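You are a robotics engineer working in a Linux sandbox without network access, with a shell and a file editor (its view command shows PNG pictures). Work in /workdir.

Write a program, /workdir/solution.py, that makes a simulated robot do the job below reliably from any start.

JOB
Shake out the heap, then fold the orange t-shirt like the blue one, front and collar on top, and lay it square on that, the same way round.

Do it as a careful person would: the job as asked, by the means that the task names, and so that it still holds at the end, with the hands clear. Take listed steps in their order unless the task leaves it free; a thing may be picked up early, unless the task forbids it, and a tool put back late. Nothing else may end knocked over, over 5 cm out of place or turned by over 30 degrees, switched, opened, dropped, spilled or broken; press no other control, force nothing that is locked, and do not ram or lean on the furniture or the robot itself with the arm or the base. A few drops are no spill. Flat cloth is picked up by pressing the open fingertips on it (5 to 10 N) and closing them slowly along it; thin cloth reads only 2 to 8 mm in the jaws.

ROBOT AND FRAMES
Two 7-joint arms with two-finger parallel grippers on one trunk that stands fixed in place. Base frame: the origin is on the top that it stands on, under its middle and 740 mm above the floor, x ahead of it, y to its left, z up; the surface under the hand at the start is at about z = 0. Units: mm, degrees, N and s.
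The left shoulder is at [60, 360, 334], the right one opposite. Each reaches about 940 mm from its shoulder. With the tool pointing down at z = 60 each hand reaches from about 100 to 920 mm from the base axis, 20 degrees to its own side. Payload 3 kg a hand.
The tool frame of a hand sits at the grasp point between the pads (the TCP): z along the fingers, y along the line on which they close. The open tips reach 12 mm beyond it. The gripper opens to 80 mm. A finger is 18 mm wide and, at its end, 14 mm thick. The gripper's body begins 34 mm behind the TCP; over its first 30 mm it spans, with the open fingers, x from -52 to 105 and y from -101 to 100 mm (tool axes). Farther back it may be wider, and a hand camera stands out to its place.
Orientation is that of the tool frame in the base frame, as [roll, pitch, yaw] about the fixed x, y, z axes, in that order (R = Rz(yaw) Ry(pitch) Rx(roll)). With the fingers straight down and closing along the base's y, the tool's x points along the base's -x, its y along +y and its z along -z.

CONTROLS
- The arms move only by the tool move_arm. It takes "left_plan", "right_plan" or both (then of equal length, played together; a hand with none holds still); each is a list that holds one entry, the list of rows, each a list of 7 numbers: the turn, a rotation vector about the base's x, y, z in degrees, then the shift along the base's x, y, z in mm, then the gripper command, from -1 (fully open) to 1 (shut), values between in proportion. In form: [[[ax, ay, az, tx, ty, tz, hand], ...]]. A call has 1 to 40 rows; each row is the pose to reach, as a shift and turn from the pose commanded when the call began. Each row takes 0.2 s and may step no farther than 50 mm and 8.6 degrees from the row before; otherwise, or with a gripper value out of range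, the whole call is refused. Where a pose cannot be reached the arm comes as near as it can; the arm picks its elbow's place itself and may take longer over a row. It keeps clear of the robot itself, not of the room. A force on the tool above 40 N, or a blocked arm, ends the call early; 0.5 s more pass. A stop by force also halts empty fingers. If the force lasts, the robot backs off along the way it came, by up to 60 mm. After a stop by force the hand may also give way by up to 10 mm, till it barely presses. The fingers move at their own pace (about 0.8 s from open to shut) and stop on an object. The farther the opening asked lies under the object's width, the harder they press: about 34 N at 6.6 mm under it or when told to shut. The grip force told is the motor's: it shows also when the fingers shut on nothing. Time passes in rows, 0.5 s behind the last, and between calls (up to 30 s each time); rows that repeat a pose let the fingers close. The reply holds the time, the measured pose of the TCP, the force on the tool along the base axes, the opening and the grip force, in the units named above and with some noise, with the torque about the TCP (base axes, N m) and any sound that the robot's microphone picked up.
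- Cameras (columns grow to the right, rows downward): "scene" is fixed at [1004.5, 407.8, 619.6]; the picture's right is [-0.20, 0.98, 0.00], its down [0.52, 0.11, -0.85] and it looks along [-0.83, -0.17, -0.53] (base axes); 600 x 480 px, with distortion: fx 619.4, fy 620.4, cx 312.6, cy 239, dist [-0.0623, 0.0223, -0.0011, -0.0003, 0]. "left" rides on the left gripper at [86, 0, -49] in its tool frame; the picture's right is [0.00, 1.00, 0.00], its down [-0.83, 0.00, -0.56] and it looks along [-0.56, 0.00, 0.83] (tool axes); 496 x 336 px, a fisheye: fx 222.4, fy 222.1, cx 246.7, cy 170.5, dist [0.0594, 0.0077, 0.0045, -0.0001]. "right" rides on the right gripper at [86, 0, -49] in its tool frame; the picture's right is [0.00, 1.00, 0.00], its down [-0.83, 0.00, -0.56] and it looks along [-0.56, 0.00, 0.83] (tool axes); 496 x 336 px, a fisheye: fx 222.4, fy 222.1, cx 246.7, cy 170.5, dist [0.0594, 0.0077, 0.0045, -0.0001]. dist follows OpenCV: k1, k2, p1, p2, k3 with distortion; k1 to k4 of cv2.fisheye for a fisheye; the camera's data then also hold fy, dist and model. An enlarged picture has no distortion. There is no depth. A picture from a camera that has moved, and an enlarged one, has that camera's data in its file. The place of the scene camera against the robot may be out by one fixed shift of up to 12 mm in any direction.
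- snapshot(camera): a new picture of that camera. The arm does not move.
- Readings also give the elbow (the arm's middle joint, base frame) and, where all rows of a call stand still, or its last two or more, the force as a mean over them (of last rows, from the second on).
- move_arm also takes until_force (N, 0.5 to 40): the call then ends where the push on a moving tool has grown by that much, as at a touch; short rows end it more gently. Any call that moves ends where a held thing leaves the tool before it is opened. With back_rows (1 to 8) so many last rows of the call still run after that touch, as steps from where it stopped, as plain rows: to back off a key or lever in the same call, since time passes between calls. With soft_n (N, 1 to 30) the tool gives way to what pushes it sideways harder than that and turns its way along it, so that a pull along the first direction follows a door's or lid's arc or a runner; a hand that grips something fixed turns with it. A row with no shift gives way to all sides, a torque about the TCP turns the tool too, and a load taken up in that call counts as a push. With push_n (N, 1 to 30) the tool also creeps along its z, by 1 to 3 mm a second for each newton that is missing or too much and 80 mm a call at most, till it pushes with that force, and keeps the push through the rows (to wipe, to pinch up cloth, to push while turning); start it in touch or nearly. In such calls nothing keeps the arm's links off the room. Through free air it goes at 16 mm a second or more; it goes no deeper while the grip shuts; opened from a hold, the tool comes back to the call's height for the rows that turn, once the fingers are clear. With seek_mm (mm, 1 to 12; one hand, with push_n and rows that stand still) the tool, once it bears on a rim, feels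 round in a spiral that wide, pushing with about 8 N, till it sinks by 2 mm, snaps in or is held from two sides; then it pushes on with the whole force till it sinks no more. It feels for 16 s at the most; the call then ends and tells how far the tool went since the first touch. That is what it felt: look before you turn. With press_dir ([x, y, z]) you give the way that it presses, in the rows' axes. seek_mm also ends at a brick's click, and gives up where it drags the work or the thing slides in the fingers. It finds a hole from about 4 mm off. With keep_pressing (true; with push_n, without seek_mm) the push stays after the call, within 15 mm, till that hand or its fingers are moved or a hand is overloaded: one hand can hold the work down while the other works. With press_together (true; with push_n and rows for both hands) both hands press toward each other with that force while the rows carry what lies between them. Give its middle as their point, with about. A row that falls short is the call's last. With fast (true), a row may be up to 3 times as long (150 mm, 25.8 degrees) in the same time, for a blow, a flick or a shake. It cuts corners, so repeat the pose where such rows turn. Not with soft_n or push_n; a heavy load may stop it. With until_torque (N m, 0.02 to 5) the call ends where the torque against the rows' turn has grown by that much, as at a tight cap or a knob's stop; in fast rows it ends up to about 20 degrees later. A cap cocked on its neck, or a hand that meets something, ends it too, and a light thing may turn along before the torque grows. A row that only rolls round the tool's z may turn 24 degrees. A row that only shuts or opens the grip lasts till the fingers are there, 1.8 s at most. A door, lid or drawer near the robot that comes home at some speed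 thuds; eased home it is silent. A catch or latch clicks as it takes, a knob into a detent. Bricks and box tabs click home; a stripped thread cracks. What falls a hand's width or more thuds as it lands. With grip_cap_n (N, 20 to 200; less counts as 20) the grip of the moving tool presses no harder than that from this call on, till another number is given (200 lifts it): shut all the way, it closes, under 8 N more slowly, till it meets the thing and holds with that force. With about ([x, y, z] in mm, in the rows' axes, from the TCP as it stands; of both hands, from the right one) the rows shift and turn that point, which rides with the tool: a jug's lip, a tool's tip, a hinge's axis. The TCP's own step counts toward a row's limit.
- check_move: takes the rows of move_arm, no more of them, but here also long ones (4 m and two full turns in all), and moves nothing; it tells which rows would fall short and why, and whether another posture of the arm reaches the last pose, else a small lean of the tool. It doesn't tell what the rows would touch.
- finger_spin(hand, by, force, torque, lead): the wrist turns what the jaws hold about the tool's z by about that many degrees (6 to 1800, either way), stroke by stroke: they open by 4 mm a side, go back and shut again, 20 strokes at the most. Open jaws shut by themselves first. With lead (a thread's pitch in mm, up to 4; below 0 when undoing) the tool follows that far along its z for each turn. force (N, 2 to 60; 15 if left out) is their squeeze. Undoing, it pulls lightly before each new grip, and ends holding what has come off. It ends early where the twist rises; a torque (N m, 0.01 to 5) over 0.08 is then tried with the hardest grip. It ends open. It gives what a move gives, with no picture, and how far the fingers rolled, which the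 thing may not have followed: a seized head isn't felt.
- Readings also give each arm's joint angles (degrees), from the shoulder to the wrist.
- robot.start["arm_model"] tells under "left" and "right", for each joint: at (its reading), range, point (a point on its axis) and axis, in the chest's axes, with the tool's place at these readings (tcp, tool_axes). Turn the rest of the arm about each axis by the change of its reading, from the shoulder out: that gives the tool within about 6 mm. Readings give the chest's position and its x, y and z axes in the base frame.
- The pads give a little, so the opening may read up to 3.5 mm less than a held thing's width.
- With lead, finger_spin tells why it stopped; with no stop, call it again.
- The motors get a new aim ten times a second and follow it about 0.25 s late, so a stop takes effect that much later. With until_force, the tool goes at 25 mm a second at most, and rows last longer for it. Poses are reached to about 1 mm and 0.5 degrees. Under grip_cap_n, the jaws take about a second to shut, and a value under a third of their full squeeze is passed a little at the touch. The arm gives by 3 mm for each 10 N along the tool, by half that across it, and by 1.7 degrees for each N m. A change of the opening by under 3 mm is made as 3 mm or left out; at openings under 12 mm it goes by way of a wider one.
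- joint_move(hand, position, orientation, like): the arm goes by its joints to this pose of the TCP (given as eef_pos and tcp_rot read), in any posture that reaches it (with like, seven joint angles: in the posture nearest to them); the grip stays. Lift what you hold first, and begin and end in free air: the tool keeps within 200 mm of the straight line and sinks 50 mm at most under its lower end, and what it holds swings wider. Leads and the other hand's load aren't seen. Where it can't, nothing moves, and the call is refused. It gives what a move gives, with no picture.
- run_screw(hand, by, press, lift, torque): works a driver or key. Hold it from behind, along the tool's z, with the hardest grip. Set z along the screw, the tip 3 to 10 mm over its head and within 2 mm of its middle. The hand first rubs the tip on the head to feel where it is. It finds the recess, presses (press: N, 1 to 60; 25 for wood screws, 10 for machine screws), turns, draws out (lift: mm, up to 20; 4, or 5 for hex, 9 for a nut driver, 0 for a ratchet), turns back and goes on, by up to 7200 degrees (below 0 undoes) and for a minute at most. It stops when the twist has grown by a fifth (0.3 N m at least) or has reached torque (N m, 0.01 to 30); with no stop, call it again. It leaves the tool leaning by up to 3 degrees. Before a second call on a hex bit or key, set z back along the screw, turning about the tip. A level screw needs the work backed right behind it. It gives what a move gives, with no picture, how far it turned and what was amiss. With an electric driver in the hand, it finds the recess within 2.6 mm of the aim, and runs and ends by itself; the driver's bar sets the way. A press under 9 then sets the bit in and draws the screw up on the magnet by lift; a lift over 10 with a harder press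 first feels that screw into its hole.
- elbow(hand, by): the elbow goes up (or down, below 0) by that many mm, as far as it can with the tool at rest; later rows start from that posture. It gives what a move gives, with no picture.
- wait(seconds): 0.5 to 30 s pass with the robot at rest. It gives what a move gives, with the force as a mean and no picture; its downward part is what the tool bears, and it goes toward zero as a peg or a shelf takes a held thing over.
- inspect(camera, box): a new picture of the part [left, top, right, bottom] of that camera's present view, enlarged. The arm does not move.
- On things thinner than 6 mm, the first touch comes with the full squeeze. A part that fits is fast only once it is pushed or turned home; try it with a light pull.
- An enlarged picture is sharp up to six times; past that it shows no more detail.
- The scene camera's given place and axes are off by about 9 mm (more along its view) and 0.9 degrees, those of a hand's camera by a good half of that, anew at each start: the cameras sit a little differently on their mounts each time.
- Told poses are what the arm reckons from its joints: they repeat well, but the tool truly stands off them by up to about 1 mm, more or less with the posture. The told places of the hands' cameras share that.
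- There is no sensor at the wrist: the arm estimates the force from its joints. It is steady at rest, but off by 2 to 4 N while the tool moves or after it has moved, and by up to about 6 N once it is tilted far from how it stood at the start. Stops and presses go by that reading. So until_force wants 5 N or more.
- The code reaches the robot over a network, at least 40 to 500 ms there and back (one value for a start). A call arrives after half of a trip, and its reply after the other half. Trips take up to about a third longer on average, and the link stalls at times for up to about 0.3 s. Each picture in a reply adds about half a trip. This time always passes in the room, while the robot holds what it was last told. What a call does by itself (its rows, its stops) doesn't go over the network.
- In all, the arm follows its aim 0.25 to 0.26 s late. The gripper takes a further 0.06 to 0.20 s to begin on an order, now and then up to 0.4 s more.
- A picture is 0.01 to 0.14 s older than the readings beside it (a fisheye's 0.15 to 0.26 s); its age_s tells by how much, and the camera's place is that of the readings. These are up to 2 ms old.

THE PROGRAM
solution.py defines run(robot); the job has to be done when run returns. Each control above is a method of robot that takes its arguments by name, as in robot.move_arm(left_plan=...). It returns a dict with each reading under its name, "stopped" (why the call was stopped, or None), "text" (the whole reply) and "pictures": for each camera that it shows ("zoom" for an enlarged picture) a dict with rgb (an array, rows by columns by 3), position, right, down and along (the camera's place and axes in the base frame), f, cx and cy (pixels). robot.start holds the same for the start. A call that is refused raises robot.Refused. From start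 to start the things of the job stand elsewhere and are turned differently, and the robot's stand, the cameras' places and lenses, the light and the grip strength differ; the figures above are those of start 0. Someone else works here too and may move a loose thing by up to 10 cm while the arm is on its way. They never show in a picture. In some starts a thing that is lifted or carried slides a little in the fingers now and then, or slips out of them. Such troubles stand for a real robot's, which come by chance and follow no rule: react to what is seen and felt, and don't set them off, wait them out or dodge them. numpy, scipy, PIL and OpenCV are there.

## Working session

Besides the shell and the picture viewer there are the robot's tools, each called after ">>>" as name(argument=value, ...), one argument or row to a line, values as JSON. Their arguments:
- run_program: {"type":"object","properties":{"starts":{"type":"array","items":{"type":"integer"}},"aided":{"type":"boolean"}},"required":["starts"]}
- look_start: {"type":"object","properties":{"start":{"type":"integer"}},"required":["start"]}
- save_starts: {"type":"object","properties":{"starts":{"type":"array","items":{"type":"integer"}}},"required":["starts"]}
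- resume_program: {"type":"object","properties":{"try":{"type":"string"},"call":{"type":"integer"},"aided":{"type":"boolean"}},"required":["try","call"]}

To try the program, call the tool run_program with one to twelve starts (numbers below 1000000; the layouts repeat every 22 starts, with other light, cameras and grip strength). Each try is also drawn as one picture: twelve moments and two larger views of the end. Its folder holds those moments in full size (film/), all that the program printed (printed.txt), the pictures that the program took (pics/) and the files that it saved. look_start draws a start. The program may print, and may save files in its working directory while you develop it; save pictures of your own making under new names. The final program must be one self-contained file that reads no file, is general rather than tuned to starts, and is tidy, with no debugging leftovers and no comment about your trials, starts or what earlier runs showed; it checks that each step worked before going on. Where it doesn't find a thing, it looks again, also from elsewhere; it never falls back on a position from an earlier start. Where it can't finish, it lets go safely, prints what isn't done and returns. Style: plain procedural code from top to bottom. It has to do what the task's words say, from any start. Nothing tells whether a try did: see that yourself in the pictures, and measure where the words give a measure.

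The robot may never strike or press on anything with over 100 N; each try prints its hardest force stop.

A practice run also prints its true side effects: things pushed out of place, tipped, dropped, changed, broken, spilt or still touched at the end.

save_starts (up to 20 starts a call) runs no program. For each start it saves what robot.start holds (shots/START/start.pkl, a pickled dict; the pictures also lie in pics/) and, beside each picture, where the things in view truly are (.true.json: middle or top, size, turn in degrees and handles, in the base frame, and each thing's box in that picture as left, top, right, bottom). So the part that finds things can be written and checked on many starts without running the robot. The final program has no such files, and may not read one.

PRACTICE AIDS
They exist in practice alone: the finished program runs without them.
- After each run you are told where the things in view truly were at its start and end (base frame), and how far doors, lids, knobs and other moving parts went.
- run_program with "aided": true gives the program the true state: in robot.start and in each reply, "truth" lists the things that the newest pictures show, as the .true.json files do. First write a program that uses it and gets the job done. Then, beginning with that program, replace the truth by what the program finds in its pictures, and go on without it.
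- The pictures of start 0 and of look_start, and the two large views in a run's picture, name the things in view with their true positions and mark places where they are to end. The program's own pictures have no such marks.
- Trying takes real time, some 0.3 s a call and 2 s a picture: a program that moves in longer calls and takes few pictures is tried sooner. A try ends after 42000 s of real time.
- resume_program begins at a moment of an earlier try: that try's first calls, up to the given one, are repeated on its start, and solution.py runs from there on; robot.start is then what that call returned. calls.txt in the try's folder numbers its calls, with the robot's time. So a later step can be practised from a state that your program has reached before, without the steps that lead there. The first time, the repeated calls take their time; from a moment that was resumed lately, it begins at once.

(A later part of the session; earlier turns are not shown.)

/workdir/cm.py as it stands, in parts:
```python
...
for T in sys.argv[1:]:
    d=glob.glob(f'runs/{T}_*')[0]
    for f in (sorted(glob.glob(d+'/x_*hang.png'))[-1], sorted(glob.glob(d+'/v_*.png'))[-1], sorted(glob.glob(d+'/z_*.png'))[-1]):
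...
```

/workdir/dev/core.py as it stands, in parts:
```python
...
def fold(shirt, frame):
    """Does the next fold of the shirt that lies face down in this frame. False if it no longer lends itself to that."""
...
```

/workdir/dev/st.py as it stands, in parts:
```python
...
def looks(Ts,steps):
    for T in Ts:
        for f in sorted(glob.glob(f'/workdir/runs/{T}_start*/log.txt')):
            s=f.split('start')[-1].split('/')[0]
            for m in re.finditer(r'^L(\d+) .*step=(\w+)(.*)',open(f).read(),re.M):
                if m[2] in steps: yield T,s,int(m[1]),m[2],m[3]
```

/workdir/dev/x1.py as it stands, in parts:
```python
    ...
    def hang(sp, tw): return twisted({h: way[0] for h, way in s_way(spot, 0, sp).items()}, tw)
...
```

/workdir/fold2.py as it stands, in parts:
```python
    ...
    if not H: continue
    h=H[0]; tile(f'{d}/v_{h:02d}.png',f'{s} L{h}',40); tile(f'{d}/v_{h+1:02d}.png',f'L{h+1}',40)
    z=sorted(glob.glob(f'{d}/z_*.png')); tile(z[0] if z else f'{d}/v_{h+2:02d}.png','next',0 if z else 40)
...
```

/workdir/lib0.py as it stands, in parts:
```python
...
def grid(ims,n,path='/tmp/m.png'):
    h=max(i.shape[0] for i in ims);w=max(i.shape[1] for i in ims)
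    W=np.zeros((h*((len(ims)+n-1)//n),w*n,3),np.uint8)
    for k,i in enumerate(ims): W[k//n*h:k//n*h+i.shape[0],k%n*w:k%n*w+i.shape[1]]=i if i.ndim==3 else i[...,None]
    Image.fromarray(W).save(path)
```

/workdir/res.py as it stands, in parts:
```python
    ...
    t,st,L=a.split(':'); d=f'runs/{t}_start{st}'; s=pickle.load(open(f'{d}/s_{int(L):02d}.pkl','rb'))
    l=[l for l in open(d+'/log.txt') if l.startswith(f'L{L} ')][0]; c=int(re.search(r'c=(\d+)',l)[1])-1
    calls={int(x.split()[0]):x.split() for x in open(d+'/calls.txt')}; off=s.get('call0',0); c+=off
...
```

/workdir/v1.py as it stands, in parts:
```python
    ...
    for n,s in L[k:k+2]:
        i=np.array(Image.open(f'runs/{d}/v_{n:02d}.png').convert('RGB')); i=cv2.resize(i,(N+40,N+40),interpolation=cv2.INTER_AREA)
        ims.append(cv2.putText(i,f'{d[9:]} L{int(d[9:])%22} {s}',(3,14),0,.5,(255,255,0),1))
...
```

```bash
cd /workdir && for s in 1173 1174 1175 1178 1180 1183; do echo "== $s"; grep -E "^L|broken|folded|true|NOROOM|time limit|Trace|Error|blue at" runs/059_start$s/log.txt | sed -E 's/real=[0-9]+ //; s/whole True held \[\]//; s/t=[0-9]+ //' | cut -c1-130; done
cat > fold.py <<'EOF'
# fold.py <try> [starts] [size]: per fold attempt: hem lay, strip, half, hang, result
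from lib0 import *
import sys,glob,re,os
T=sys.argv[1]; S=sys.argv[2].split(',') if len(sys.argv)>2 and sys.argv[2] else None; N=int(sys.argv[3]) if len(sys.argv)>3 else 270
ims=[]
def tile(f,tag,crop=0):
    o=np.zeros((N,N,3),'u1')
    if f and os.path.exists(f):
        i=np.array(Image.open(f).convert('RGB'))
        if crop: i=i[crop:-crop,crop:-crop]
        k=N/max(i.shape[:2]); i=cv2.resize(i,None,fx=k,fy=k,interpolation=cv2.INTER_AREA if k<1 else cv2.INTER_CUBIC); o[:i.shape[0],:i.shape[1]]=i[:N,:N]
    ims.append(cv2.putText(o,tag,(3,14),0,.5,(255,255,0),1))
for d in sorted(glob.glob(f'runs/{T}_*')):
    s=d.split('start')[-1]
    if S and s not in S: continue
    L=[(int(a),b) for a,b in re.findall(r'^L(\d+) .*step=(\w+)',open(d+'/log.txt').read(),re.M)]
    k=0
    for j,(n,st) in enumerate(L):
        if st=='half' and L[j-1][1]!='half':
            h=max([m for m,t in L[:j] if t=='hem']+[1])
            tile(f'{d}/v_{h:02d}.png',f'{s} L{h}',40); tile(f'{d}/v_{h+1:02d}.png',f'L{h+1}',50); tile(f'{d}/v_{n-1:02d}.png',f'L{n-1}',50); tile(f'{d}/v_{n:02d}.png',f'L{n}',100)
            ok=j+1<len(L) and L[j+1][1]=='folded'
            x=sorted(glob.glob(f'{d}/x_*hang.png')); tile(x[k] if ok and len(x)>k else None,'hang'); k+=ok
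            tile(f'{d}/z_{n+1:02d}.png' if ok else None,f'L{n+1}')
grid(ims,6)
EOF
python3 fold.py 059 1166,1167,1168,1170,1171 250
```

```text
== 1173
L1 c=19 step=start mid (328,250) area 28 print 812 
   blue at (431,-3) [133.0]
L2 c=29 step=line mid (260,123) area 43 print 3881 whole False held ['left']
L3 c=39 step=held area 29 print 0 [[[-72, -179, 2], [1, 86, 2], [-153, 149, 144], [-151, -111, 146], [-169, 6, 2], [-132, -16, 56]
L4 c=46 step=tips mid (168,-15) area 52 print 2869 
L5 c=62 step=hem mid (382,26) area 104 print 0 
L6 c=80 step=sleeve mid (383,37) area 67 print 456 
L7 c=89 step=sleeve mid (380,32) area 63 print 0 
L8 c=104 step=corner mid (390,18) area 57 print 75 
L9 c=117 step=half mid (461,-22) area 31 print 0 
L10 c=136 step=folded mid (402,-30) area 39 print 3888 
   folded NO size (194,239) fill 0.83 jut [9, 14, 7, 4] at (35,11)@-2 38
   true [[[75, 92, 5], [84, -68, 18], [100, -17, 35], [91, 96, 5], [133, -19, 2], [44, 4, 45]]] [([[-47, -91, 52], [129, -109, 24]
time limit
== 1174
L1 c=19 step=start mid (364,366) area 27 print 869 
   blue at (547,166) [141.0]
L2 c=29 step=line mid (286,96) area 40 print 0 whole False held ['left']
L3 c=39 step=held area 28 print 0 [[[-145, -153, 138], [-69, -4, 12], [-147, 116, 134], [-14, -100, 1], [-48, 132, 3], [-122, 21, 
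L4 c=51 step=held area 34 print 0 [[[9, -106, 5], [-30, 179, 3], [-146, 116, 136], [-150, -140, 141], [-85, 16, 8], [-126, 23, 48]
L5 c=58 step=tips mid (290,22) area 62 print 0 
L6 c=74 step=hem mid (270,6) area 116 print 0 
L7 c=91 step=sleeve mid (264,1) area 66 print 0 
L8 c=108 step=corner mid (273,-0) area 59 print 0 
step broken off: the hem is out of reach
L9 c=112 step=halfX mid (273,-0) area 59 print 0 
step broken off: the hem is out of reach
L10 c=115 step=halfX mid (273,0) area 59 print 0 
step broken off: the hem is out of reach
L11 c=118 step=halfX mid (273,-0) area 59 print 0 
L12 c=129 step=line mid (338,-58) area 53 print 0 whole False held ['right']
L13 c=139 step=held area 15 print 0 [[[-83, 93, 4], [-161, 127, 138], [-8, -31, 1], [-130, -165, 1], [-141, -107, 108], [-120, -23
L14 c=151 step=held area 41 print 0 [[[-27, 164, 15], [-161, 127, 140], [-141, -150, 134], [30, 3, 1], [-77, -150, 2], [-86, -4, 4
L15 c=163 step=held area 11 print 0 [[[-65, 48, 10], [-161, 127, 138], [-51, 61, 1], [-150, -97, 115], [-147, -122, 8], [-133, -16
L16 c=175 step=held area 41 print 0 [[[-150, 117, 149], [-4, 124, 2], [-4, -166, 1], [-149, -94, 116], [-111, -123, 19], [-105, -4
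L17 c=184 step=line mid (292,64) area 49 print 0 whole False held ['left']
L18 c=194 step=held area 20 print 0 [[[-151, 115, 147], [-87, -34, 5], [-152, -128, 145], [3, 37, 2], [-114, -162, 20], [-117, -31
L19 c=206 step=held area 24 print 0 [[[2, 92, 2], [-107, -145, 2], [-152, -127, 145], [-150, 140, 144], [-136, -30, 21], [-131, -1
step broken off: stopped in row 9 (right hand): the arm was blocked; the commanded pose is now the measured one
time limit
== 1175
L1 c=19 step=start mid (313,281) area 28 print 931 
   blue at (419,40) [118.0]
L2 c=29 step=line mid (219,20) area 44 print 2362 whole True held ['left']
L3 c=39 step=held area 23 print 0 [[[-150, -150, 142], [-67, -14, 16], [-151, 119, 134], [-29, -93, 1], [-73, 136, 2], [-132, 23, 
L4 c=51 step=held area 30 print 0 [[[-11, -103, 2], [-36, 176, 2], [-152, 118, 133], [-155, -142, 143], [-87, 23, 11], [-130, 24, 
L5 c=58 step=tips mid (162,24) area 58 print 0 
L6 c=74 step=hem mid (358,94) area 102 print 0 
   blue at (420,33) [115.0]
L7 c=89 step=sleeve mid (340,101) area 75 print 0 
   blue at (420,29) [118.0]
L8 c=104 step=sleeve mid (350,91) area 66 print 0 
L9 c=121 step=corner mid (362,105) area 57 print 0 
L10 c=134 step=half mid (429,154) area 30 print 0 
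   blue at (364,-39) [133.0]
L11 c=153 step=folded mid (344,-56) area 32 print 4025 
   folded NO size (181,202) fill 0.89 jut [7, 4, 2, 7] at (25,-1)@7 36
   true [[[69, 30, 55], [96, -32, 44], [71, -26, 71], [86, 3, 53], [122, 16, 2], [25, 5, 52]]] [([[-74, 78, 51], [-50, -85, 44], [
time limit
== 1178
L1 c=19 step=start mid (278,290) area 27 print 944 
   blue at (415,55) [143.0]
L2 c=29 step=line mid (222,5) area 48 print 3238 whole True held ['left']
L3 c=39 step=held area 25 print 0 [[[-152, -150, 146], [-82, 6, 13], [-152, 117, 134], [-25, -98, 1], [-63, 133, 2], [-136, 24, 45
L4 c=51 step=held area 30 print 0 [[[-7, -91, 3], [-38, 185, 2], [-151, 118, 135], [-153, -140, 149], [-89, 22, 9], [-130, 28, 48]
L5 c=58 step=tips mid (150,27) area 57 print 0 
L6 c=74 step=hem mid (377,68) area 95 print 0 
L7 c=91 step=sleeve mid (385,90) area 73 print 0 
L8 c=100 step=sleeve mid (380,68) area 56 print 0 
L9 c=115 step=corner mid (397,72) area 47 print 0 
L10 c=131 step=half mid (464,57) area 27 print 0 
L11 c=150 step=folded mid (364,23) area 37 print 4388 
   folded NO size (206,223) fill 0.8 jut [12, 4, 3, 31] at (52,-33)@6 61
   true [[[56, 73, 51], [96, -66, 22], [130, -83, 3], [107, -26, 25], [159, -9, 2], [56, -23, 44]]] [([[-47, 71, 59], [-36, -80, 5
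time limit
== 1180
L1 c=19 step=start mid (316,173) area 27 print 856 
   blue at (488,-26) [135.0]
L2 c=29 step=line mid (291,111) area 40 print 0 whole False held ['left']
L3 c=39 step=held area 29 print 0 [[[-153, -149, 144], [-65, -27, 18], [-155, 122, 137], [5, -93, 1], [-59, 135, 2], [-123, 19, 46
L4 c=51 step=held area 31 print 0 [[[-8, -111, 2], [-23, 163, 2], [-153, 121, 135], [-153, -144, 143], [-85, 20, 22], [-124, 22, 4
L5 c=58 step=tips mid (232,20) area 57 print 0 
L6 c=74 step=hem mid (428,-4) area 108 print 0 
L7 c=91 step=sleeve mid (437,22) area 70 print 0 
step broken off: the shirt's side is out of reach
L8 c=96 step=sleeveX mid (437,19) area 70 print 0 
step broken off: the shirt's side is out of reach
L9 c=99 step=sleeveX mid (437,19) area 70 print 0 
step broken off: the shirt's side is out of reach
L10 c=102 step=sleeveX mid (437,19) area 70 print 0 
L11 c=112 step=line mid (321,84) area 39 print 362 whole False held ['left']
L12 c=122 step=held area 22 print 0 [[[-154, 128, 144], [-23, 38, 11], [-154, -149, 159], [-8, 119, 1], [-98, -101, 2], [-121, 17,
L13 c=134 step=held area 33 print 0 [[[-1, 120, 2], [-37, -156, 2], [-153, -149, 159], [-151, 139, 149], [-97, -25, 18], [-130, -2
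L14 c=141 step=tips mid (230,-2) area 60 print 2031 
L15 c=157 step=hem mid (423,-1) area 104 print 4662 
L16 c=168 step=line mid (303,118) area 40 print 0 whole False held ['left']
L17 c=178 step=held area 26 print 0 [[[-163, -143, 142], [-180, -51, 2], [-154, 110, 146], [-13, -99, 1], [-63, 132, 2], [-133, 17
L18 c=190 step=held area 31 print 0 [[[-4, -103, 8], [-35, 180, 5], [-153, 110, 146], [-153, -143, 144], [-104, 30, 10], [-133, 27
L19 c=197 step=tips mid (226,22) area 58 print 0 
L20 c=213 step=hem mid (430,-5) area 104 print 0 
L21 c=230 step=sleeve mid (434,10) area 60 print 0 
L22 c=248 step=corner mid (448,1) area 53 print 0 
L23 c=261 step=half mid (529,-26) area 28 print 12 
time limit
== 1183
L1 c=19 step=start mid (536,-337) area 28 print 894 
   blue at (362,-539) [47.0]
L2 c=29 step=line mid (302,-77) area 36 print 0 whole False held ['right']
L3 c=39 step=held area 30 print 19 [[[-86, 62, 21], [-135, 158, 123], [10, 93, 1], [-151, -126, 147], [-57, -123, 2], [-123, -3, 4
L4 c=51 step=held area 36 print 0 [[[-8, -162, 5], [5, 111, 7], [-150, 135, 148], [-151, -126, 147], [-80, -15, 6], [-119, -19, 42
L5 c=58 step=tips mid (377,-18) area 60 print 0 
L6 c=74 step=hem mid (487,-89) area 118 print 0 
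L7 c=91 step=sleeve mid (480,-95) area 67 print 0 
L8 c=106 step=corner mid (485,-102) area 62 print 0 
L9 c=119 step=half mid (623,-63) area 35 print 806 
L10 c=138 step=folded mid (466,-17) area 30 print 4312 
   folded NO size (186,190) fill 0.84 jut [9, 8, 10, 6] at (283,-440)@47 535
   true [[[53, 56, 2], [51, -49, 13], [36, 15, 28], [44, -13, 16], [88, -7, 2], [4, 4, 19]]] [([[-62, 81, 14], [-87, -71, 12], [79
L11 c=152 step=carried mid (366,-527) area 28 print 2762 
   folded OK size (181,181) fill 0.86 jut [12, 12, 4, 2] at (7,-5)@-14 31
   true [[[121, 24, 40], [83, -27, 72], [19, 6, 73], [48, -13, 58], [75, -31, 83], [2, -2, 57]]] [([[-91, -63, 43], [62, -92, 64],
time limit
```

View /tmp/m.png

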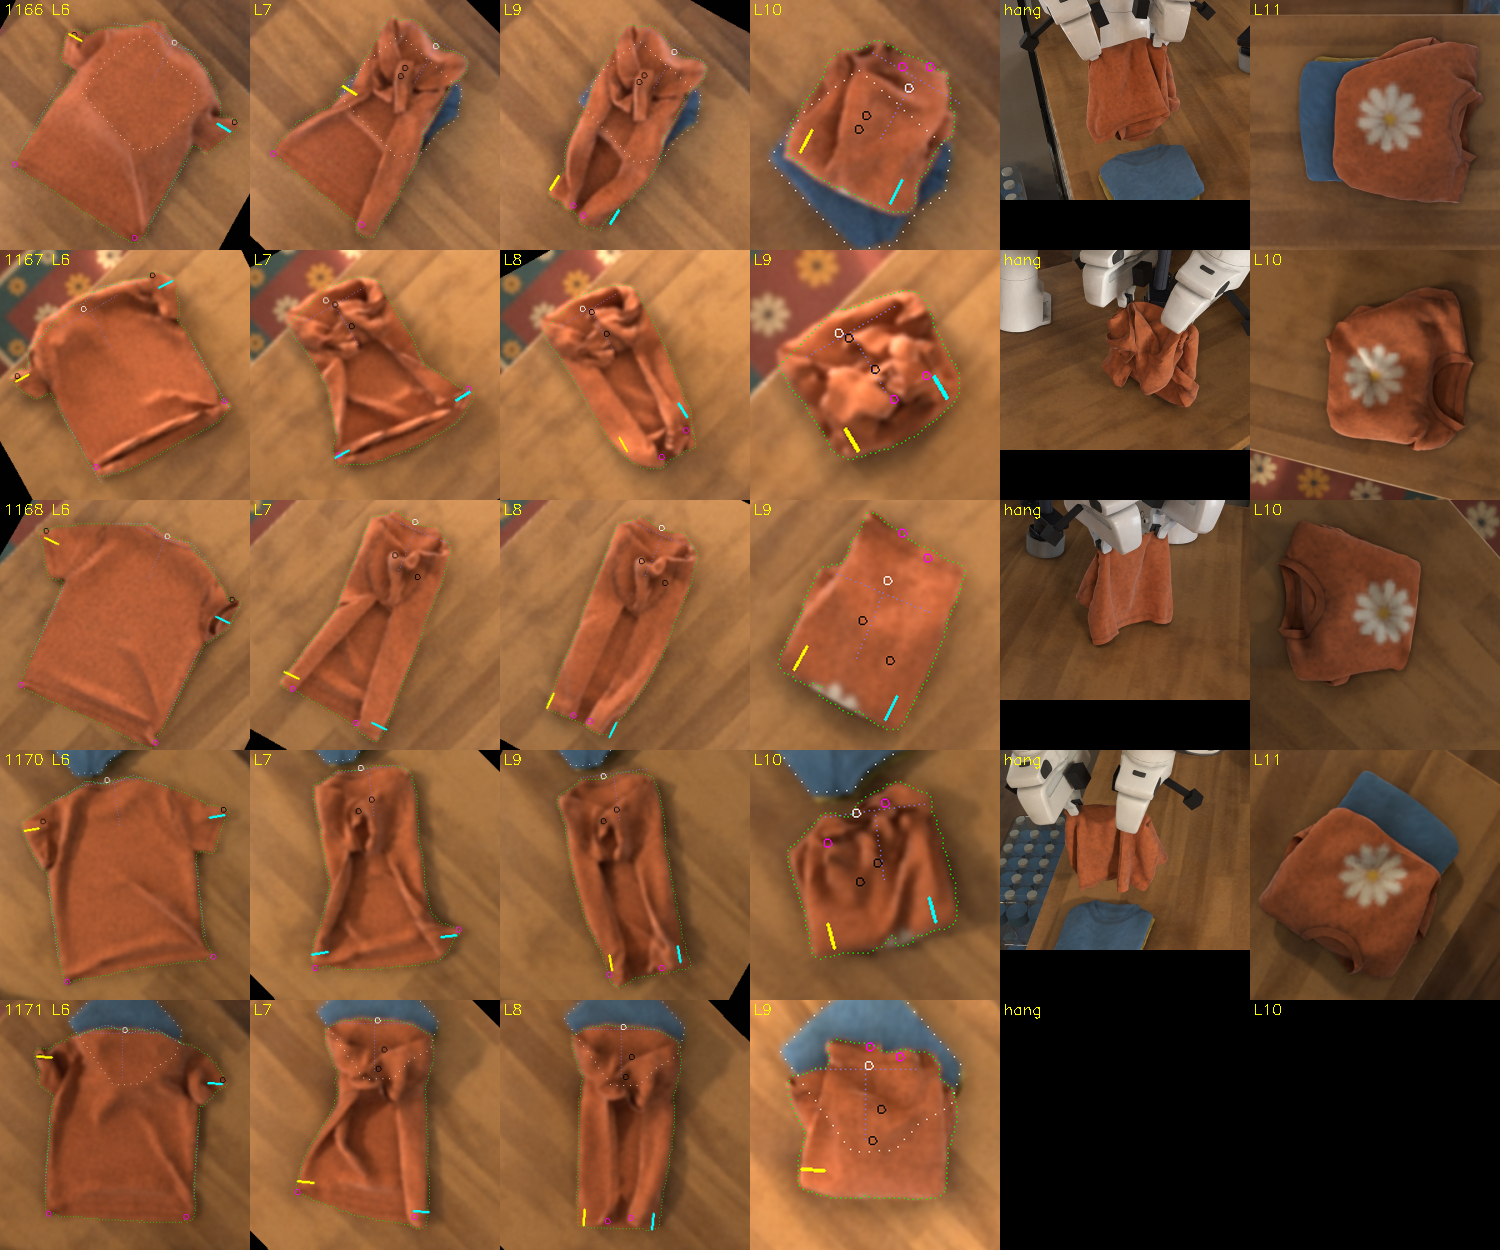

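```bash
cd /workdir && python3 fold.py 059 1173,1175,1178,1180,1183 250
```

```text
(no output)
```

View /tmp/m.png

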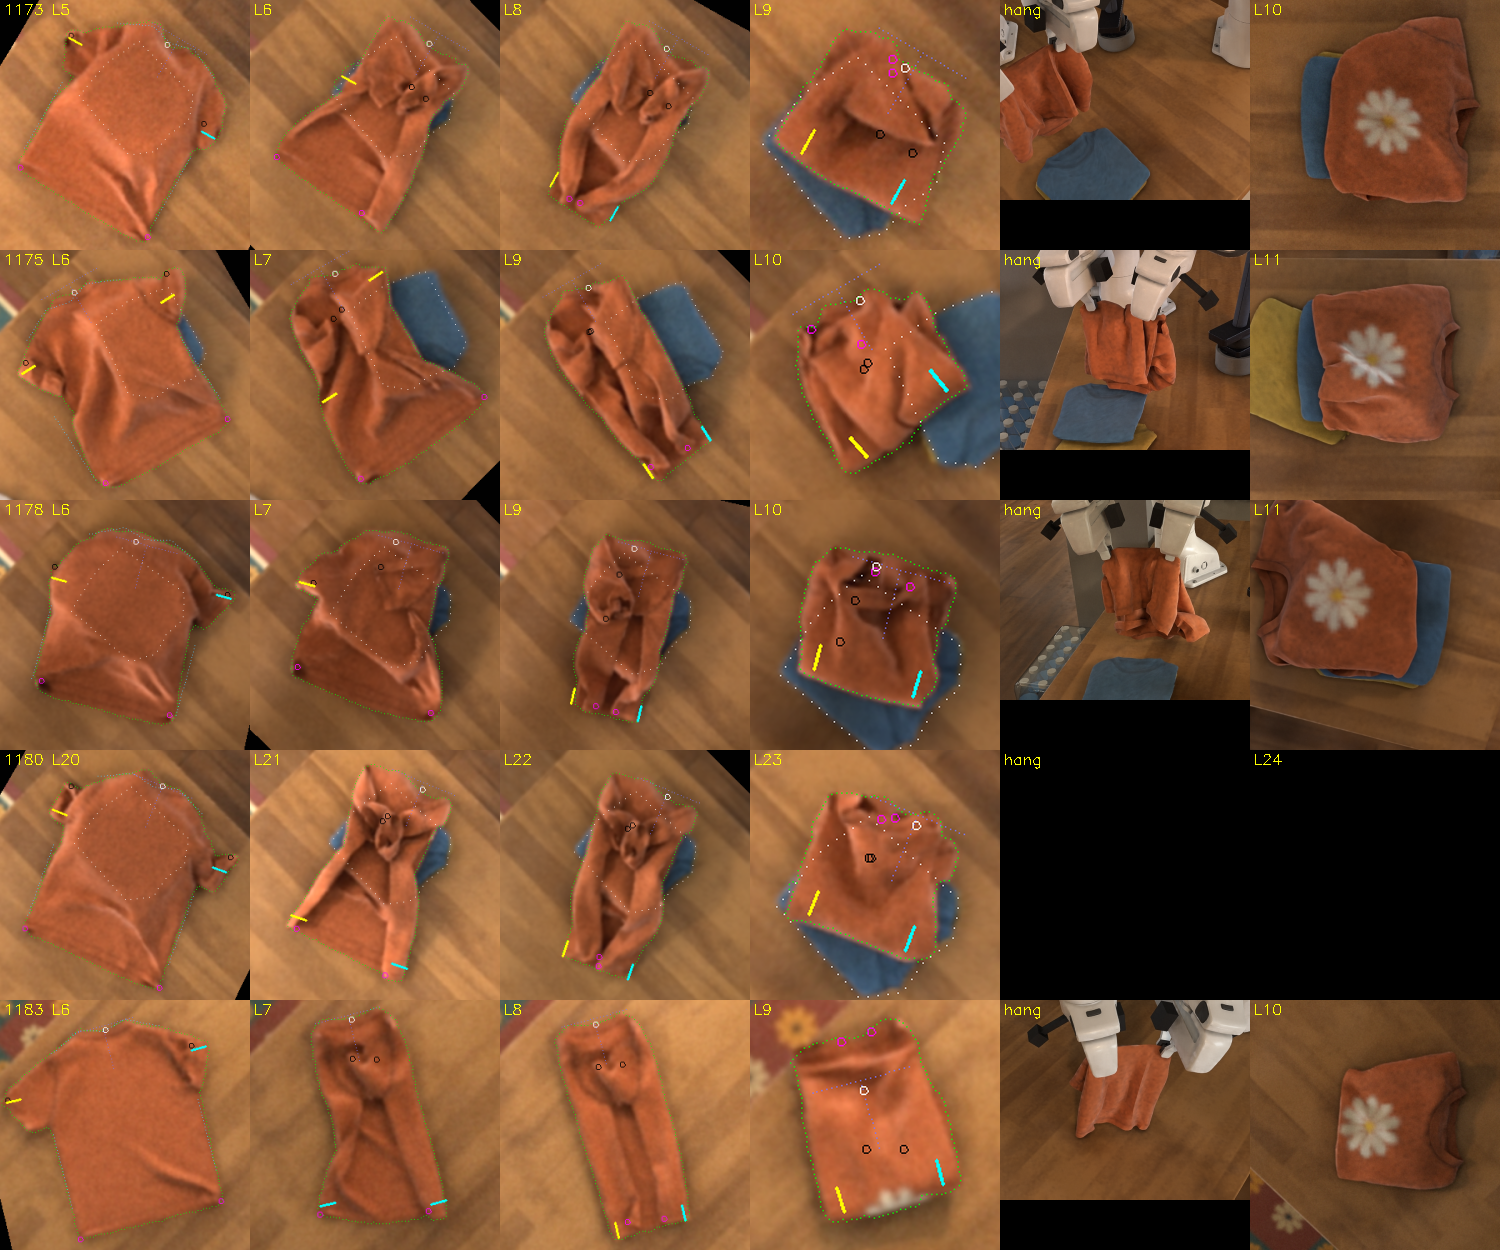

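```bash
cd /workdir && grep -n "def fold_hem" -A70 dev/parts_h/6_fold.py | head -110; for s in 1166 1168 1170 1173 1175 1178 1183; do echo "== $s"; grep -E "widths|pinch|release" runs/059_start$s/log.txt | tail -8 | cut -c1-220 | sed 's/, /,/g'; done
```

```text
24:def fold_hem(frame):
25-    """Lays the held hem back over the shirt, up to its shoulders."""
26-    start = local(frame, flat(now["left"] + now["right"]) / 2).real
27-    along, z = np.array([max(start, -178), -120, -78, -48]), np.array([135, 115, 74, 22])
28-    go(holding(HANDS, place(frame, along), z, pair_angle(1j * frame[1]), HEM_SPAN))
29-    check_hold(HANDS)
30-    let_go(HANDS, frame[1], 30, 8)
31-    scene.update(lay=("face down", frame), folds=0, shirt=place(frame, -95))
32-
33-
34-def fold_sleeve(shirt, frame, side):
35-    """Pinches the sleeve's edge and turns it over onto the back; one that is folded too wide is drawn further in."""
36-    inward, reach = -1j * side * frame[1], widths(shirt, frame)[int(side < 0)]
37-    folded = reach[1] < 125
38-    along = -55 - 45 * reach.argmax() if folded else -100
39-    edge = min(edge_along(shirt, frame, along, 1j * side), 200)
40-    start = place(frame, along + 1j * side * (edge - 32))
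41-    goal = place(frame, along + 1j * side * max(2 * FOLD_LINE - edge + (-12 if folded else 5), -8))
42-    sweep = np.linspace(0, np.pi, 7)[1:]
43-    p = start + (goal - start) * (1 - np.cos(sweep)) / 2
44-    z = np.interp(sweep, [0, np.pi], [18, 34]) + min(0.55 * abs(goal - start), 60) * np.sin(sweep)
45-    choices = []
46-    for h in HANDS:
47-        for angle in pair_angle(inward * np.array([1j, -1j])):
48-            grips, way = holding([h], start, 0, angle), holding([h], p, z, angle)
49-            spare = min(pinch_room(grips, 28, inward), room(way).min(), 30)
50-            choices.append((spare - abs(angle - 90) / 50 - awkward(h, start) / 10 - abs(start - SHOULDER[h]) / 100, spare, grips, way))
51-    _, spare, grips, way = max(choices, key=lambda c: c[0])
52-    if spare < -5:
53-        raise RuntimeError("a sleeve is out of reach")
54-    pinch(grips, 28, inward)
55-    go(way)
56-    check_hold(grips)
57-    let_go(grips, inward, 30, 8, 15)
58-
59-
60-def laying_way(frame, base, span):
61-    """The hands' way that lays the hanging packet in this frame, fold first and front up."""
62-    along, z = np.array([-92, -92, -60, -5, 50]), np.array([215, 152, 138, 105, 42])
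63-    origin, direction = np.asarray(frame[0])[..., None], np.asarray(frame[1])[..., None]
64-    return holding(HANDS, origin + direction * along, z + base, pair_angle(direction / 1j), span + 6, 15)
65-
66-
67-def free_spot(span):
68-    """A frame on the bare table where the folded shirt can be laid and be fetched by one hand."""
69-    spot, direction, _ = spots(np.arange(200, 601, 20), np.arange(-400, 401, 20), 180 + np.arange(-45, 46, 15))
70-    carrier = min(HANDS, key=lambda h: abs(scene["pile"][0] - SHOULDER[h]))
71-    frame = (spot, direction)
72-    cost = crowding(frame, [130 + 110j, -130 + 110j]) + 2 * awkward(carrier, place(frame, -60))
73-    cost += sum(pair_cost((spot, -direction), t + 72j) for t in (140, -110)) + abs(direction - scene["pile"][1]) * 20
74-    k = cheapest(cost, lambda k: room(laying_way((spot[k], direction[k]), 0, span)).min(-1))
75-    return spot[k], direction[k]
76-
77-
78-def turn_over(shirt, frame):
79-    """Lifts the packet by its shoulders and lays it front up on the pile, or beside it if both hands cannot get there."""
80-    aside = 1j * np.array([1, -1]) * np.maximum(widths(shirt, frame)[:, 0] - 17, 64)
81-    left, right = (place(frame, s - 100 + edge_along(shirt, frame, s - 60, 1)) for s in aside)
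82-    span = abs(left - right)
83-    spot = None if room(laying_way(scene["pile"], scene["pile_top"], span)).min() > 2 else free_spot(span)
84-    base = 0 if spot else scene["pile_top"]
85-    pinch(holding(HANDS, (left + right) / 2, 0, pair_angle(left - right), span), 36, 1j * unit(left - right))
86-    scene["lay"] = None, None
87-    lift({h: way[0] for h, way in laying_way(spot or scene["pile"], base, span).items()}, 45)
88-    follow_pile([corrected(p) for p in snap(HANDS)])
89-    target = spot or scene["pile"]
90-    scene["shirt"] = target[0]
91-    go(laying_way(target, base, span))
92-    check_hold(HANDS)
93-    let_go(HANDS, target[1], 24, 53)
94-    scene["lay"] = "folded", None
== 1166
   pinch t=235 c=110 l[317,60,16,-30,0,0] op 4.6 [z17.2 F8 [z17.6 F3
   release t=237 c=111 l[346,79,30,-30,0,0] op 4.6
   widths [[91,91,93,88,80,83,80,74,60,63,0],[68,69,69,68,80,83,82,74,66,54,0]] [[[-351,-13,9],[-345,12,7],[-93,20,55],[-78,17,75],[-14,-8,14],[-170,3,39]]]
   pinch t=264 c=122 l[404,149,15,-120,1,1] op 2.2 r[343,42,16,60,-5,-9] op 2.4 [z16.2 F-0 [z15.6 F-0 [z17.3 F1 [z16.5 F1
   release t=267 c=123 l[663,15,64,-120,5,9] op 2.2 r[600,-94,64,60,-5,-9] op 2.4
   widths [[78,81,84,75,0,0,0,0,0,0,0],[85,87,84,90,0,0,0,0,0,0,0]] [[[15,-28,15],[-1,0,34],[-93,9,53],[-74,9,66],[-19,-19,12],[-89,-5,56]]]
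   pinch t=292 c=135 l[573,60,63,-119,5,9] op 3.8 r[513,-49,62,61,-5,-9] op 2.9 [z64.2 F5 STOP [z63.3 F5 [z63.6 F4 STOP [z63.2 F7
   release t=302 c=141 l[513,65,68,-44,-11,10] op 3.6 r[604,-23,68,136,11,-10] op 2.4
== 1168
   widths [[86,83,82,80,80,77,74,72,71,69,66],[78,81,81,81,83,86,84,83,78,70,65]] [[[-373,-18,5],[-376,15,5],[-90,-35,10],[-72,18,29],[-3,11,2],[-181,1,10]]]
   pinch t=271 c=118 l[315,58,15,-115,0,1] op 4.0 r[263,-55,15,65,0,0] op 2.3 [z16.5 F4 [z16.6 F6 [z16.0 F1 [z15.1 F2
   release t=275 c=119 l[654,-99,38,-115,4,9] op 4.0 r[602,-213,38,65,-4,-9] op 2.3
   widths [[88,85,85,27,0,0,0,0,0,0,0],[84,85,84,81,0,0,0,0,0,0,0]] [[[46,-27,12],[60,13,2],[-85,-38,9],[-54,14,14],[1,6,2],[-70,1,15]]]
   pinch t=305 c=131 l[535,-45,21,-119,5,9] op 4.2 r[466,-150,21,61,-5,-8] op 9.4 [z22.6 F3 STOP [z21.9 F7 [z20.9 F3 STOP [z20.6 F2 STOP
   release t=315 c=137 l[512,63,27,-90,0,15] op 4.2 r[512,-63,27,90,0,-15] op 1.9
   pinch t=340 c=149 r[486,6,16,85,0,0] op 6.3 [z16.9 F3 [z17.1 F2
   release t=351 c=153 r[346,-538,67,43,0,0] op 4.2
== 1170
   pinch t=250 c=112 l[446,121,15,-173,0,0] op 3.9 [z16.3 F6 [z16.4 F6
   release t=252 c=113 l[450,93,30,-173,0,0] op 3.9
   widths [[99,91,92,91,90,86,80,76,65,56,47],[86,87,88,84,88,86,90,91,92,96,102]] [[[-368,-50,24],[-367,46,34],[-73,-5,6],[-92,21,15],[-11,10,2],[-188,0,10]]]
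   pinch t=277 c=124 l[179,57,18,-83,0,0] op 2.2 r[195,-66,16,97,0,0] op 3.5 [z19.6 F5 STOP [z18.8 F5 [z16.7 F5 [z16.3 F5
   release t=282 c=125 l[480,120,44,-83,-1,10] op 2.0 r[496,-5,44,97,1,-10] op 3.5
   widths [[98,94,91,87,0,0,0,0,0,0,0],[90,93,97,10,0,0,0,0,0,0,0]] [[[10,-24,40],[-28,51,31],[-60,-6,6],[-80,18,14],[2,12,2],[-80,1,16]]]
   pinch t=310 c=137 l[371,104,20,-75,0,2] op 3.1 r[402,-17,21,105,3,-10] op 3.6 [z21.2 F6 STOP [z21.3 F10 [z22.1 F6 STOP [z22.0 F6
   release t=320 c=143 l[614,172,69,-51,-10,12] op 2.9 r[694,74,69,129,10,-12] op 3.6
== 1173
   pinch t=207 c=99 l[223,32,16,-30,0,0] op 4.1 [z17.1 F4 [z17.3 F3
   release t=209 c=100 l[251,70,30,-30,0,0] op 4.1
   widths [[84,85,79,82,85,90,88,80,65,57,34],[98,91,89,92,97,103,100,91,71,65,57]] [[[-343,-5,7],[-346,15,37],[-108,-16,54],[-112,-56,62],[-24,-3,4],[-176,-6,38]]]
   pinch t=234 c=111 l[304,137,16,-120,0,0] op 2.0 r[242,29,16,60,-2,-4] op 1.7 [z17.1 F2 [z16.8 F2 [z16.9 F7 [z16.0 F5
   release t=237 c=112 l[535,7,74,-120,5,9] op 2.0 r[472,-102,74,60,-5,-9] op 1.7
   widths [[94,97,94,98,0,0,0,0,0,0,0],[97,96,97,105,0,0,0,0,0,0,0]] [[[-20,12,52],[-6,20,41],[-92,-12,52],[-92,-56,58],[-9,2,4],[-90,-4,55]]]
   pinch t=263 c=124 l[453,50,62,-119,5,9] op 4.3 r[393,-58,62,61,-4,-7] op 2.9 [z63.3 F2 STOP [z62.7 F5 [z63.6 F7 STOP [z63.3 F7
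   release t=271 c=130 l[416,72,68,-47,-10,11] op 4.1 r[502,-20,68,133,10,-11] op 2.6
== 1175
   pinch t=267 c=115 r[298,-65,14,33,0,0] op 3.2 [z15.7 F3 [z15.2 F4
   release t=269 c=116 r[241,1,30,33,0,0] op 3.2
   widths [[84,85,87,85,81,75,72,69,63,55,51],[99,94,93,91,90,85,84,82,75,74,57]] [[[-350,-30,22],[-343,44,19],[-79,5,18],[-79,2,13],[-11,-36,2],[-177,-8,24]]]
   pinch t=299 c=128 l[200,70,16,-57,0,0] op 1.9 r[267,-34,14,123,0,0] op 1.9 [z17.3 F5 [z17.1 F5 [z15.5 F3 [z15.0 F3
   release t=304 c=129 l[455,244,38,-57,-4,6] op 1.9 r[523,138,38,123,5,-8] op 1.6
   widths [[87,92,93,95,0,0,0,0,0,0,0],[98,90,86,86,0,0,0,0,0,0,0]] [[[-46,-5,11],[3,35,14],[-71,9,17],[-68,1,4],[0,-32,2],[-88,-3,31]]]
   pinch t=334 c=141 l[354,182,17,-50,0,0] op 3.2 r[434,86,63,130,6,-8] op 7.4 [z18.5 F10 [z19.2 F4 [z64.0 F3 STOP [z63.5 F7
   release t=345 c=147 l[350,37,69,-49,-9,11] op 3.2 r[433,-58,69,131,10,-11] op 7.0
== 1178
   pinch t=238 c=110 l[248,5,15,-15,0,0] op 4.3 [z15.8 F1 [z15.2 F3
   release t=240 c=111 l[254,74,30,-15,0,0] op 4.3
   widths [[99,101,96,77,75,80,82,71,64,0,0],[73,65,68,68,68,72,72,64,59,0,0]] [[[-319,-19,19],[-318,20,6],[-161,43,86],[-78,39,57],[-27,24,2],[-157,11,40]]]
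   pinch t=273 c=125 l[281,162,15,-105,0,0] op 2.0 r[249,42,16,75,-2,-7] op 1.6 [z15.9 F3 [z15.5 F3 [z17.1 F-0 [z16.2 F-1 [z17.4 F-2 [z16.2 F-2
   release t=277 c=126 l[512,115,78,-105,3,10] op 2.0 r[479,-7,78,75,-3,-10] op 1.6
   widths [[86,85,75,70,0,0,0,0,0,0,0],[88,83,91,86,0,0,0,0,0,0,0]] [[[-26,-36,55],[-19,10,74],[-113,29,74],[-60,25,54],[-14,10,2],[-88,-1,55]]]
   pinch t=303 c=138 l[439,122,64,-105,2,7] op 3.5 r[407,2,60,75,-3,-10] op 4.7 [z65.2 F4 STOP [z64.5 F8 [z61.1 F2 STOP [z61.1 F5
   release t=311 c=144 l[386,121,67,-37,-8,6] op 3.5 r[486,45,67,143,12,-9] op 4.7
== 1183
   widths [[80,83,80,77,77,75,75,72,69,69,67],[84,89,91,89,89,94,92,92,89,87,84]] [[[-383,-34,6],[-372,32,21],[-96,-30,9],[-89,13,21],[-14,-2,2],[-193,-6,9]]]
   pinch t=252 c=113 l[309,-85,16,-76,-2,10] op 3.4 r[339,-205,15,104,0,0] op 2.9 [z17.1 F2 [z16.2 F4 [z16.6 F7 [z16.8 F7
   release t=256 c=114 l[684,16,38,-76,-2,10] op 3.4 r[716,-106,38,104,2,-10] op 2.9
   widths [[86,86,88,83,0,0,0,0,0,0,0],[85,85,85,31,0,0,0,0,0,0,0]] [[[56,-22,12],[53,15,2],[-91,-26,8],[-79,19,14],[-10,3,2],[-74,0,15]]]
   pinch t=282 c=126 l[547,-18,20,-75,-3,10] op 4.7 r[580,-138,21,105,3,-10] op 3.9 [z20.9 F9 [z21.6 F4 [z21.8 F11 [z23.1 F4
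   release t=292 c=132 l[530,43,27,-90,0,15] op 4.7 r[530,-83,27,90,0,-15] op 3.6
   pinch t=310 c=143 r[506,-16,19,93,0,0] op 7.0 [z20.5 F11 [z21.9 F7
   release t=321 c=147 r[391,-562,66,46,0,0] op 6.5
```

```bash
cd /workdir && cat lib0.py && python3 - <<'EOF'
from lib0 import *
import glob
ims=[]
N=300
for s in (1167,1168,1183):
    d=f'runs/059_start{s}'
    for f in [d+'/v_10.png']+sorted(glob.glob(d+'/x_*done.png'))+[d+'/v_11.png',d+'/z_11.png']:
        i=np.array(Image.open(f).convert('RGB'))
        if '/v_' in f: i=i[90:-90,90:-90]
        k=N/max(i.shape[:2]); i=cv2.resize(i,None,fx=k,fy=k,interpolation=cv2.INTER_AREA if k<1 else cv2.INTER_CUBIC); o=np.zeros((N,N,3),'u1'); o[:i.shape[0],:i.shape[1]]=i[:N,:N]; ims.append(o)
grid(ims,5)
EOF
```

```text
import numpy as np, cv2, pickle, json
def project(p,P):
    P=np.asarray(P,float); d=P-np.asarray(p['position'])
    x=d@np.asarray(p['right']);y=d@np.asarray(p['down']);z=d@np.asarray(p['along'])
    m=p.get('model'); k=p.get('dist')
    if m=='fisheye':
        r=np.hypot(x,y)+1e-9; t=np.arctan2(r,z); td=t*(1+k[0]*t**2+k[1]*t**4+k[2]*t**6+k[3]*t**8)
        u=x/r*td; v=y/r*td; ok=t<1.25
    else:
        zz=np.maximum(z,1e-3);u=x/zz;v=y/zz; r2=u*u+v*v; ok=(z>1)&(r2<1.5)
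        if k is not None:
            s=1+k[0]*r2+k[1]*r2**2+k[4]*r2**3
            u,v=u*s+2*k[2]*u*v+k[3]*(r2+2*u*u), v*s+k[2]*(r2+2*v*v)+2*k[3]*u*v
    return p['cx']+p['f']*u, p['cy']+p.get('fy',p['f'])*v, ok
def topview(p,x0,x1,y0,y1,res=2,z=0):
    # rows: x from x1 down to x0; columns: y from y1 to y0
    X,Y=np.meshgrid(np.arange(x1,x0,-res),np.arange(y1,y0,-res),indexing='ij')
    u,v,ok=project(p,np.stack([X,Y,np.full_like(X,z)],-1))
    u=np.where(ok,u,-10);v=np.where(ok,v,-10)
    return cv2.remap(np.ascontiguousarray(p['rgb']),u.astype('f4'),v.astype('f4'),cv2.INTER_LINEAR)
from PIL import Image
def load(path):
    p=json.load(open(path.replace('.png','.json'))); p['rgb']=np.array(Image.open(path).convert('RGB')); return p
def grid(ims,n,path='/tmp/m.png'):
    h=max(i.shape[0] for i in ims);w=max(i.shape[1] for i in ims)
    W=np.zeros((h*((len(ims)+n-1)//n),w*n,3),np.uint8)
    for k,i in enumerate(ims): W[k//n*h:k//n*h+i.shape[0],k%n*w:k%n*w+i.shape[1]]=i if i.ndim==3 else i[...,None]
    Image.fromarray(W).save(path)
```

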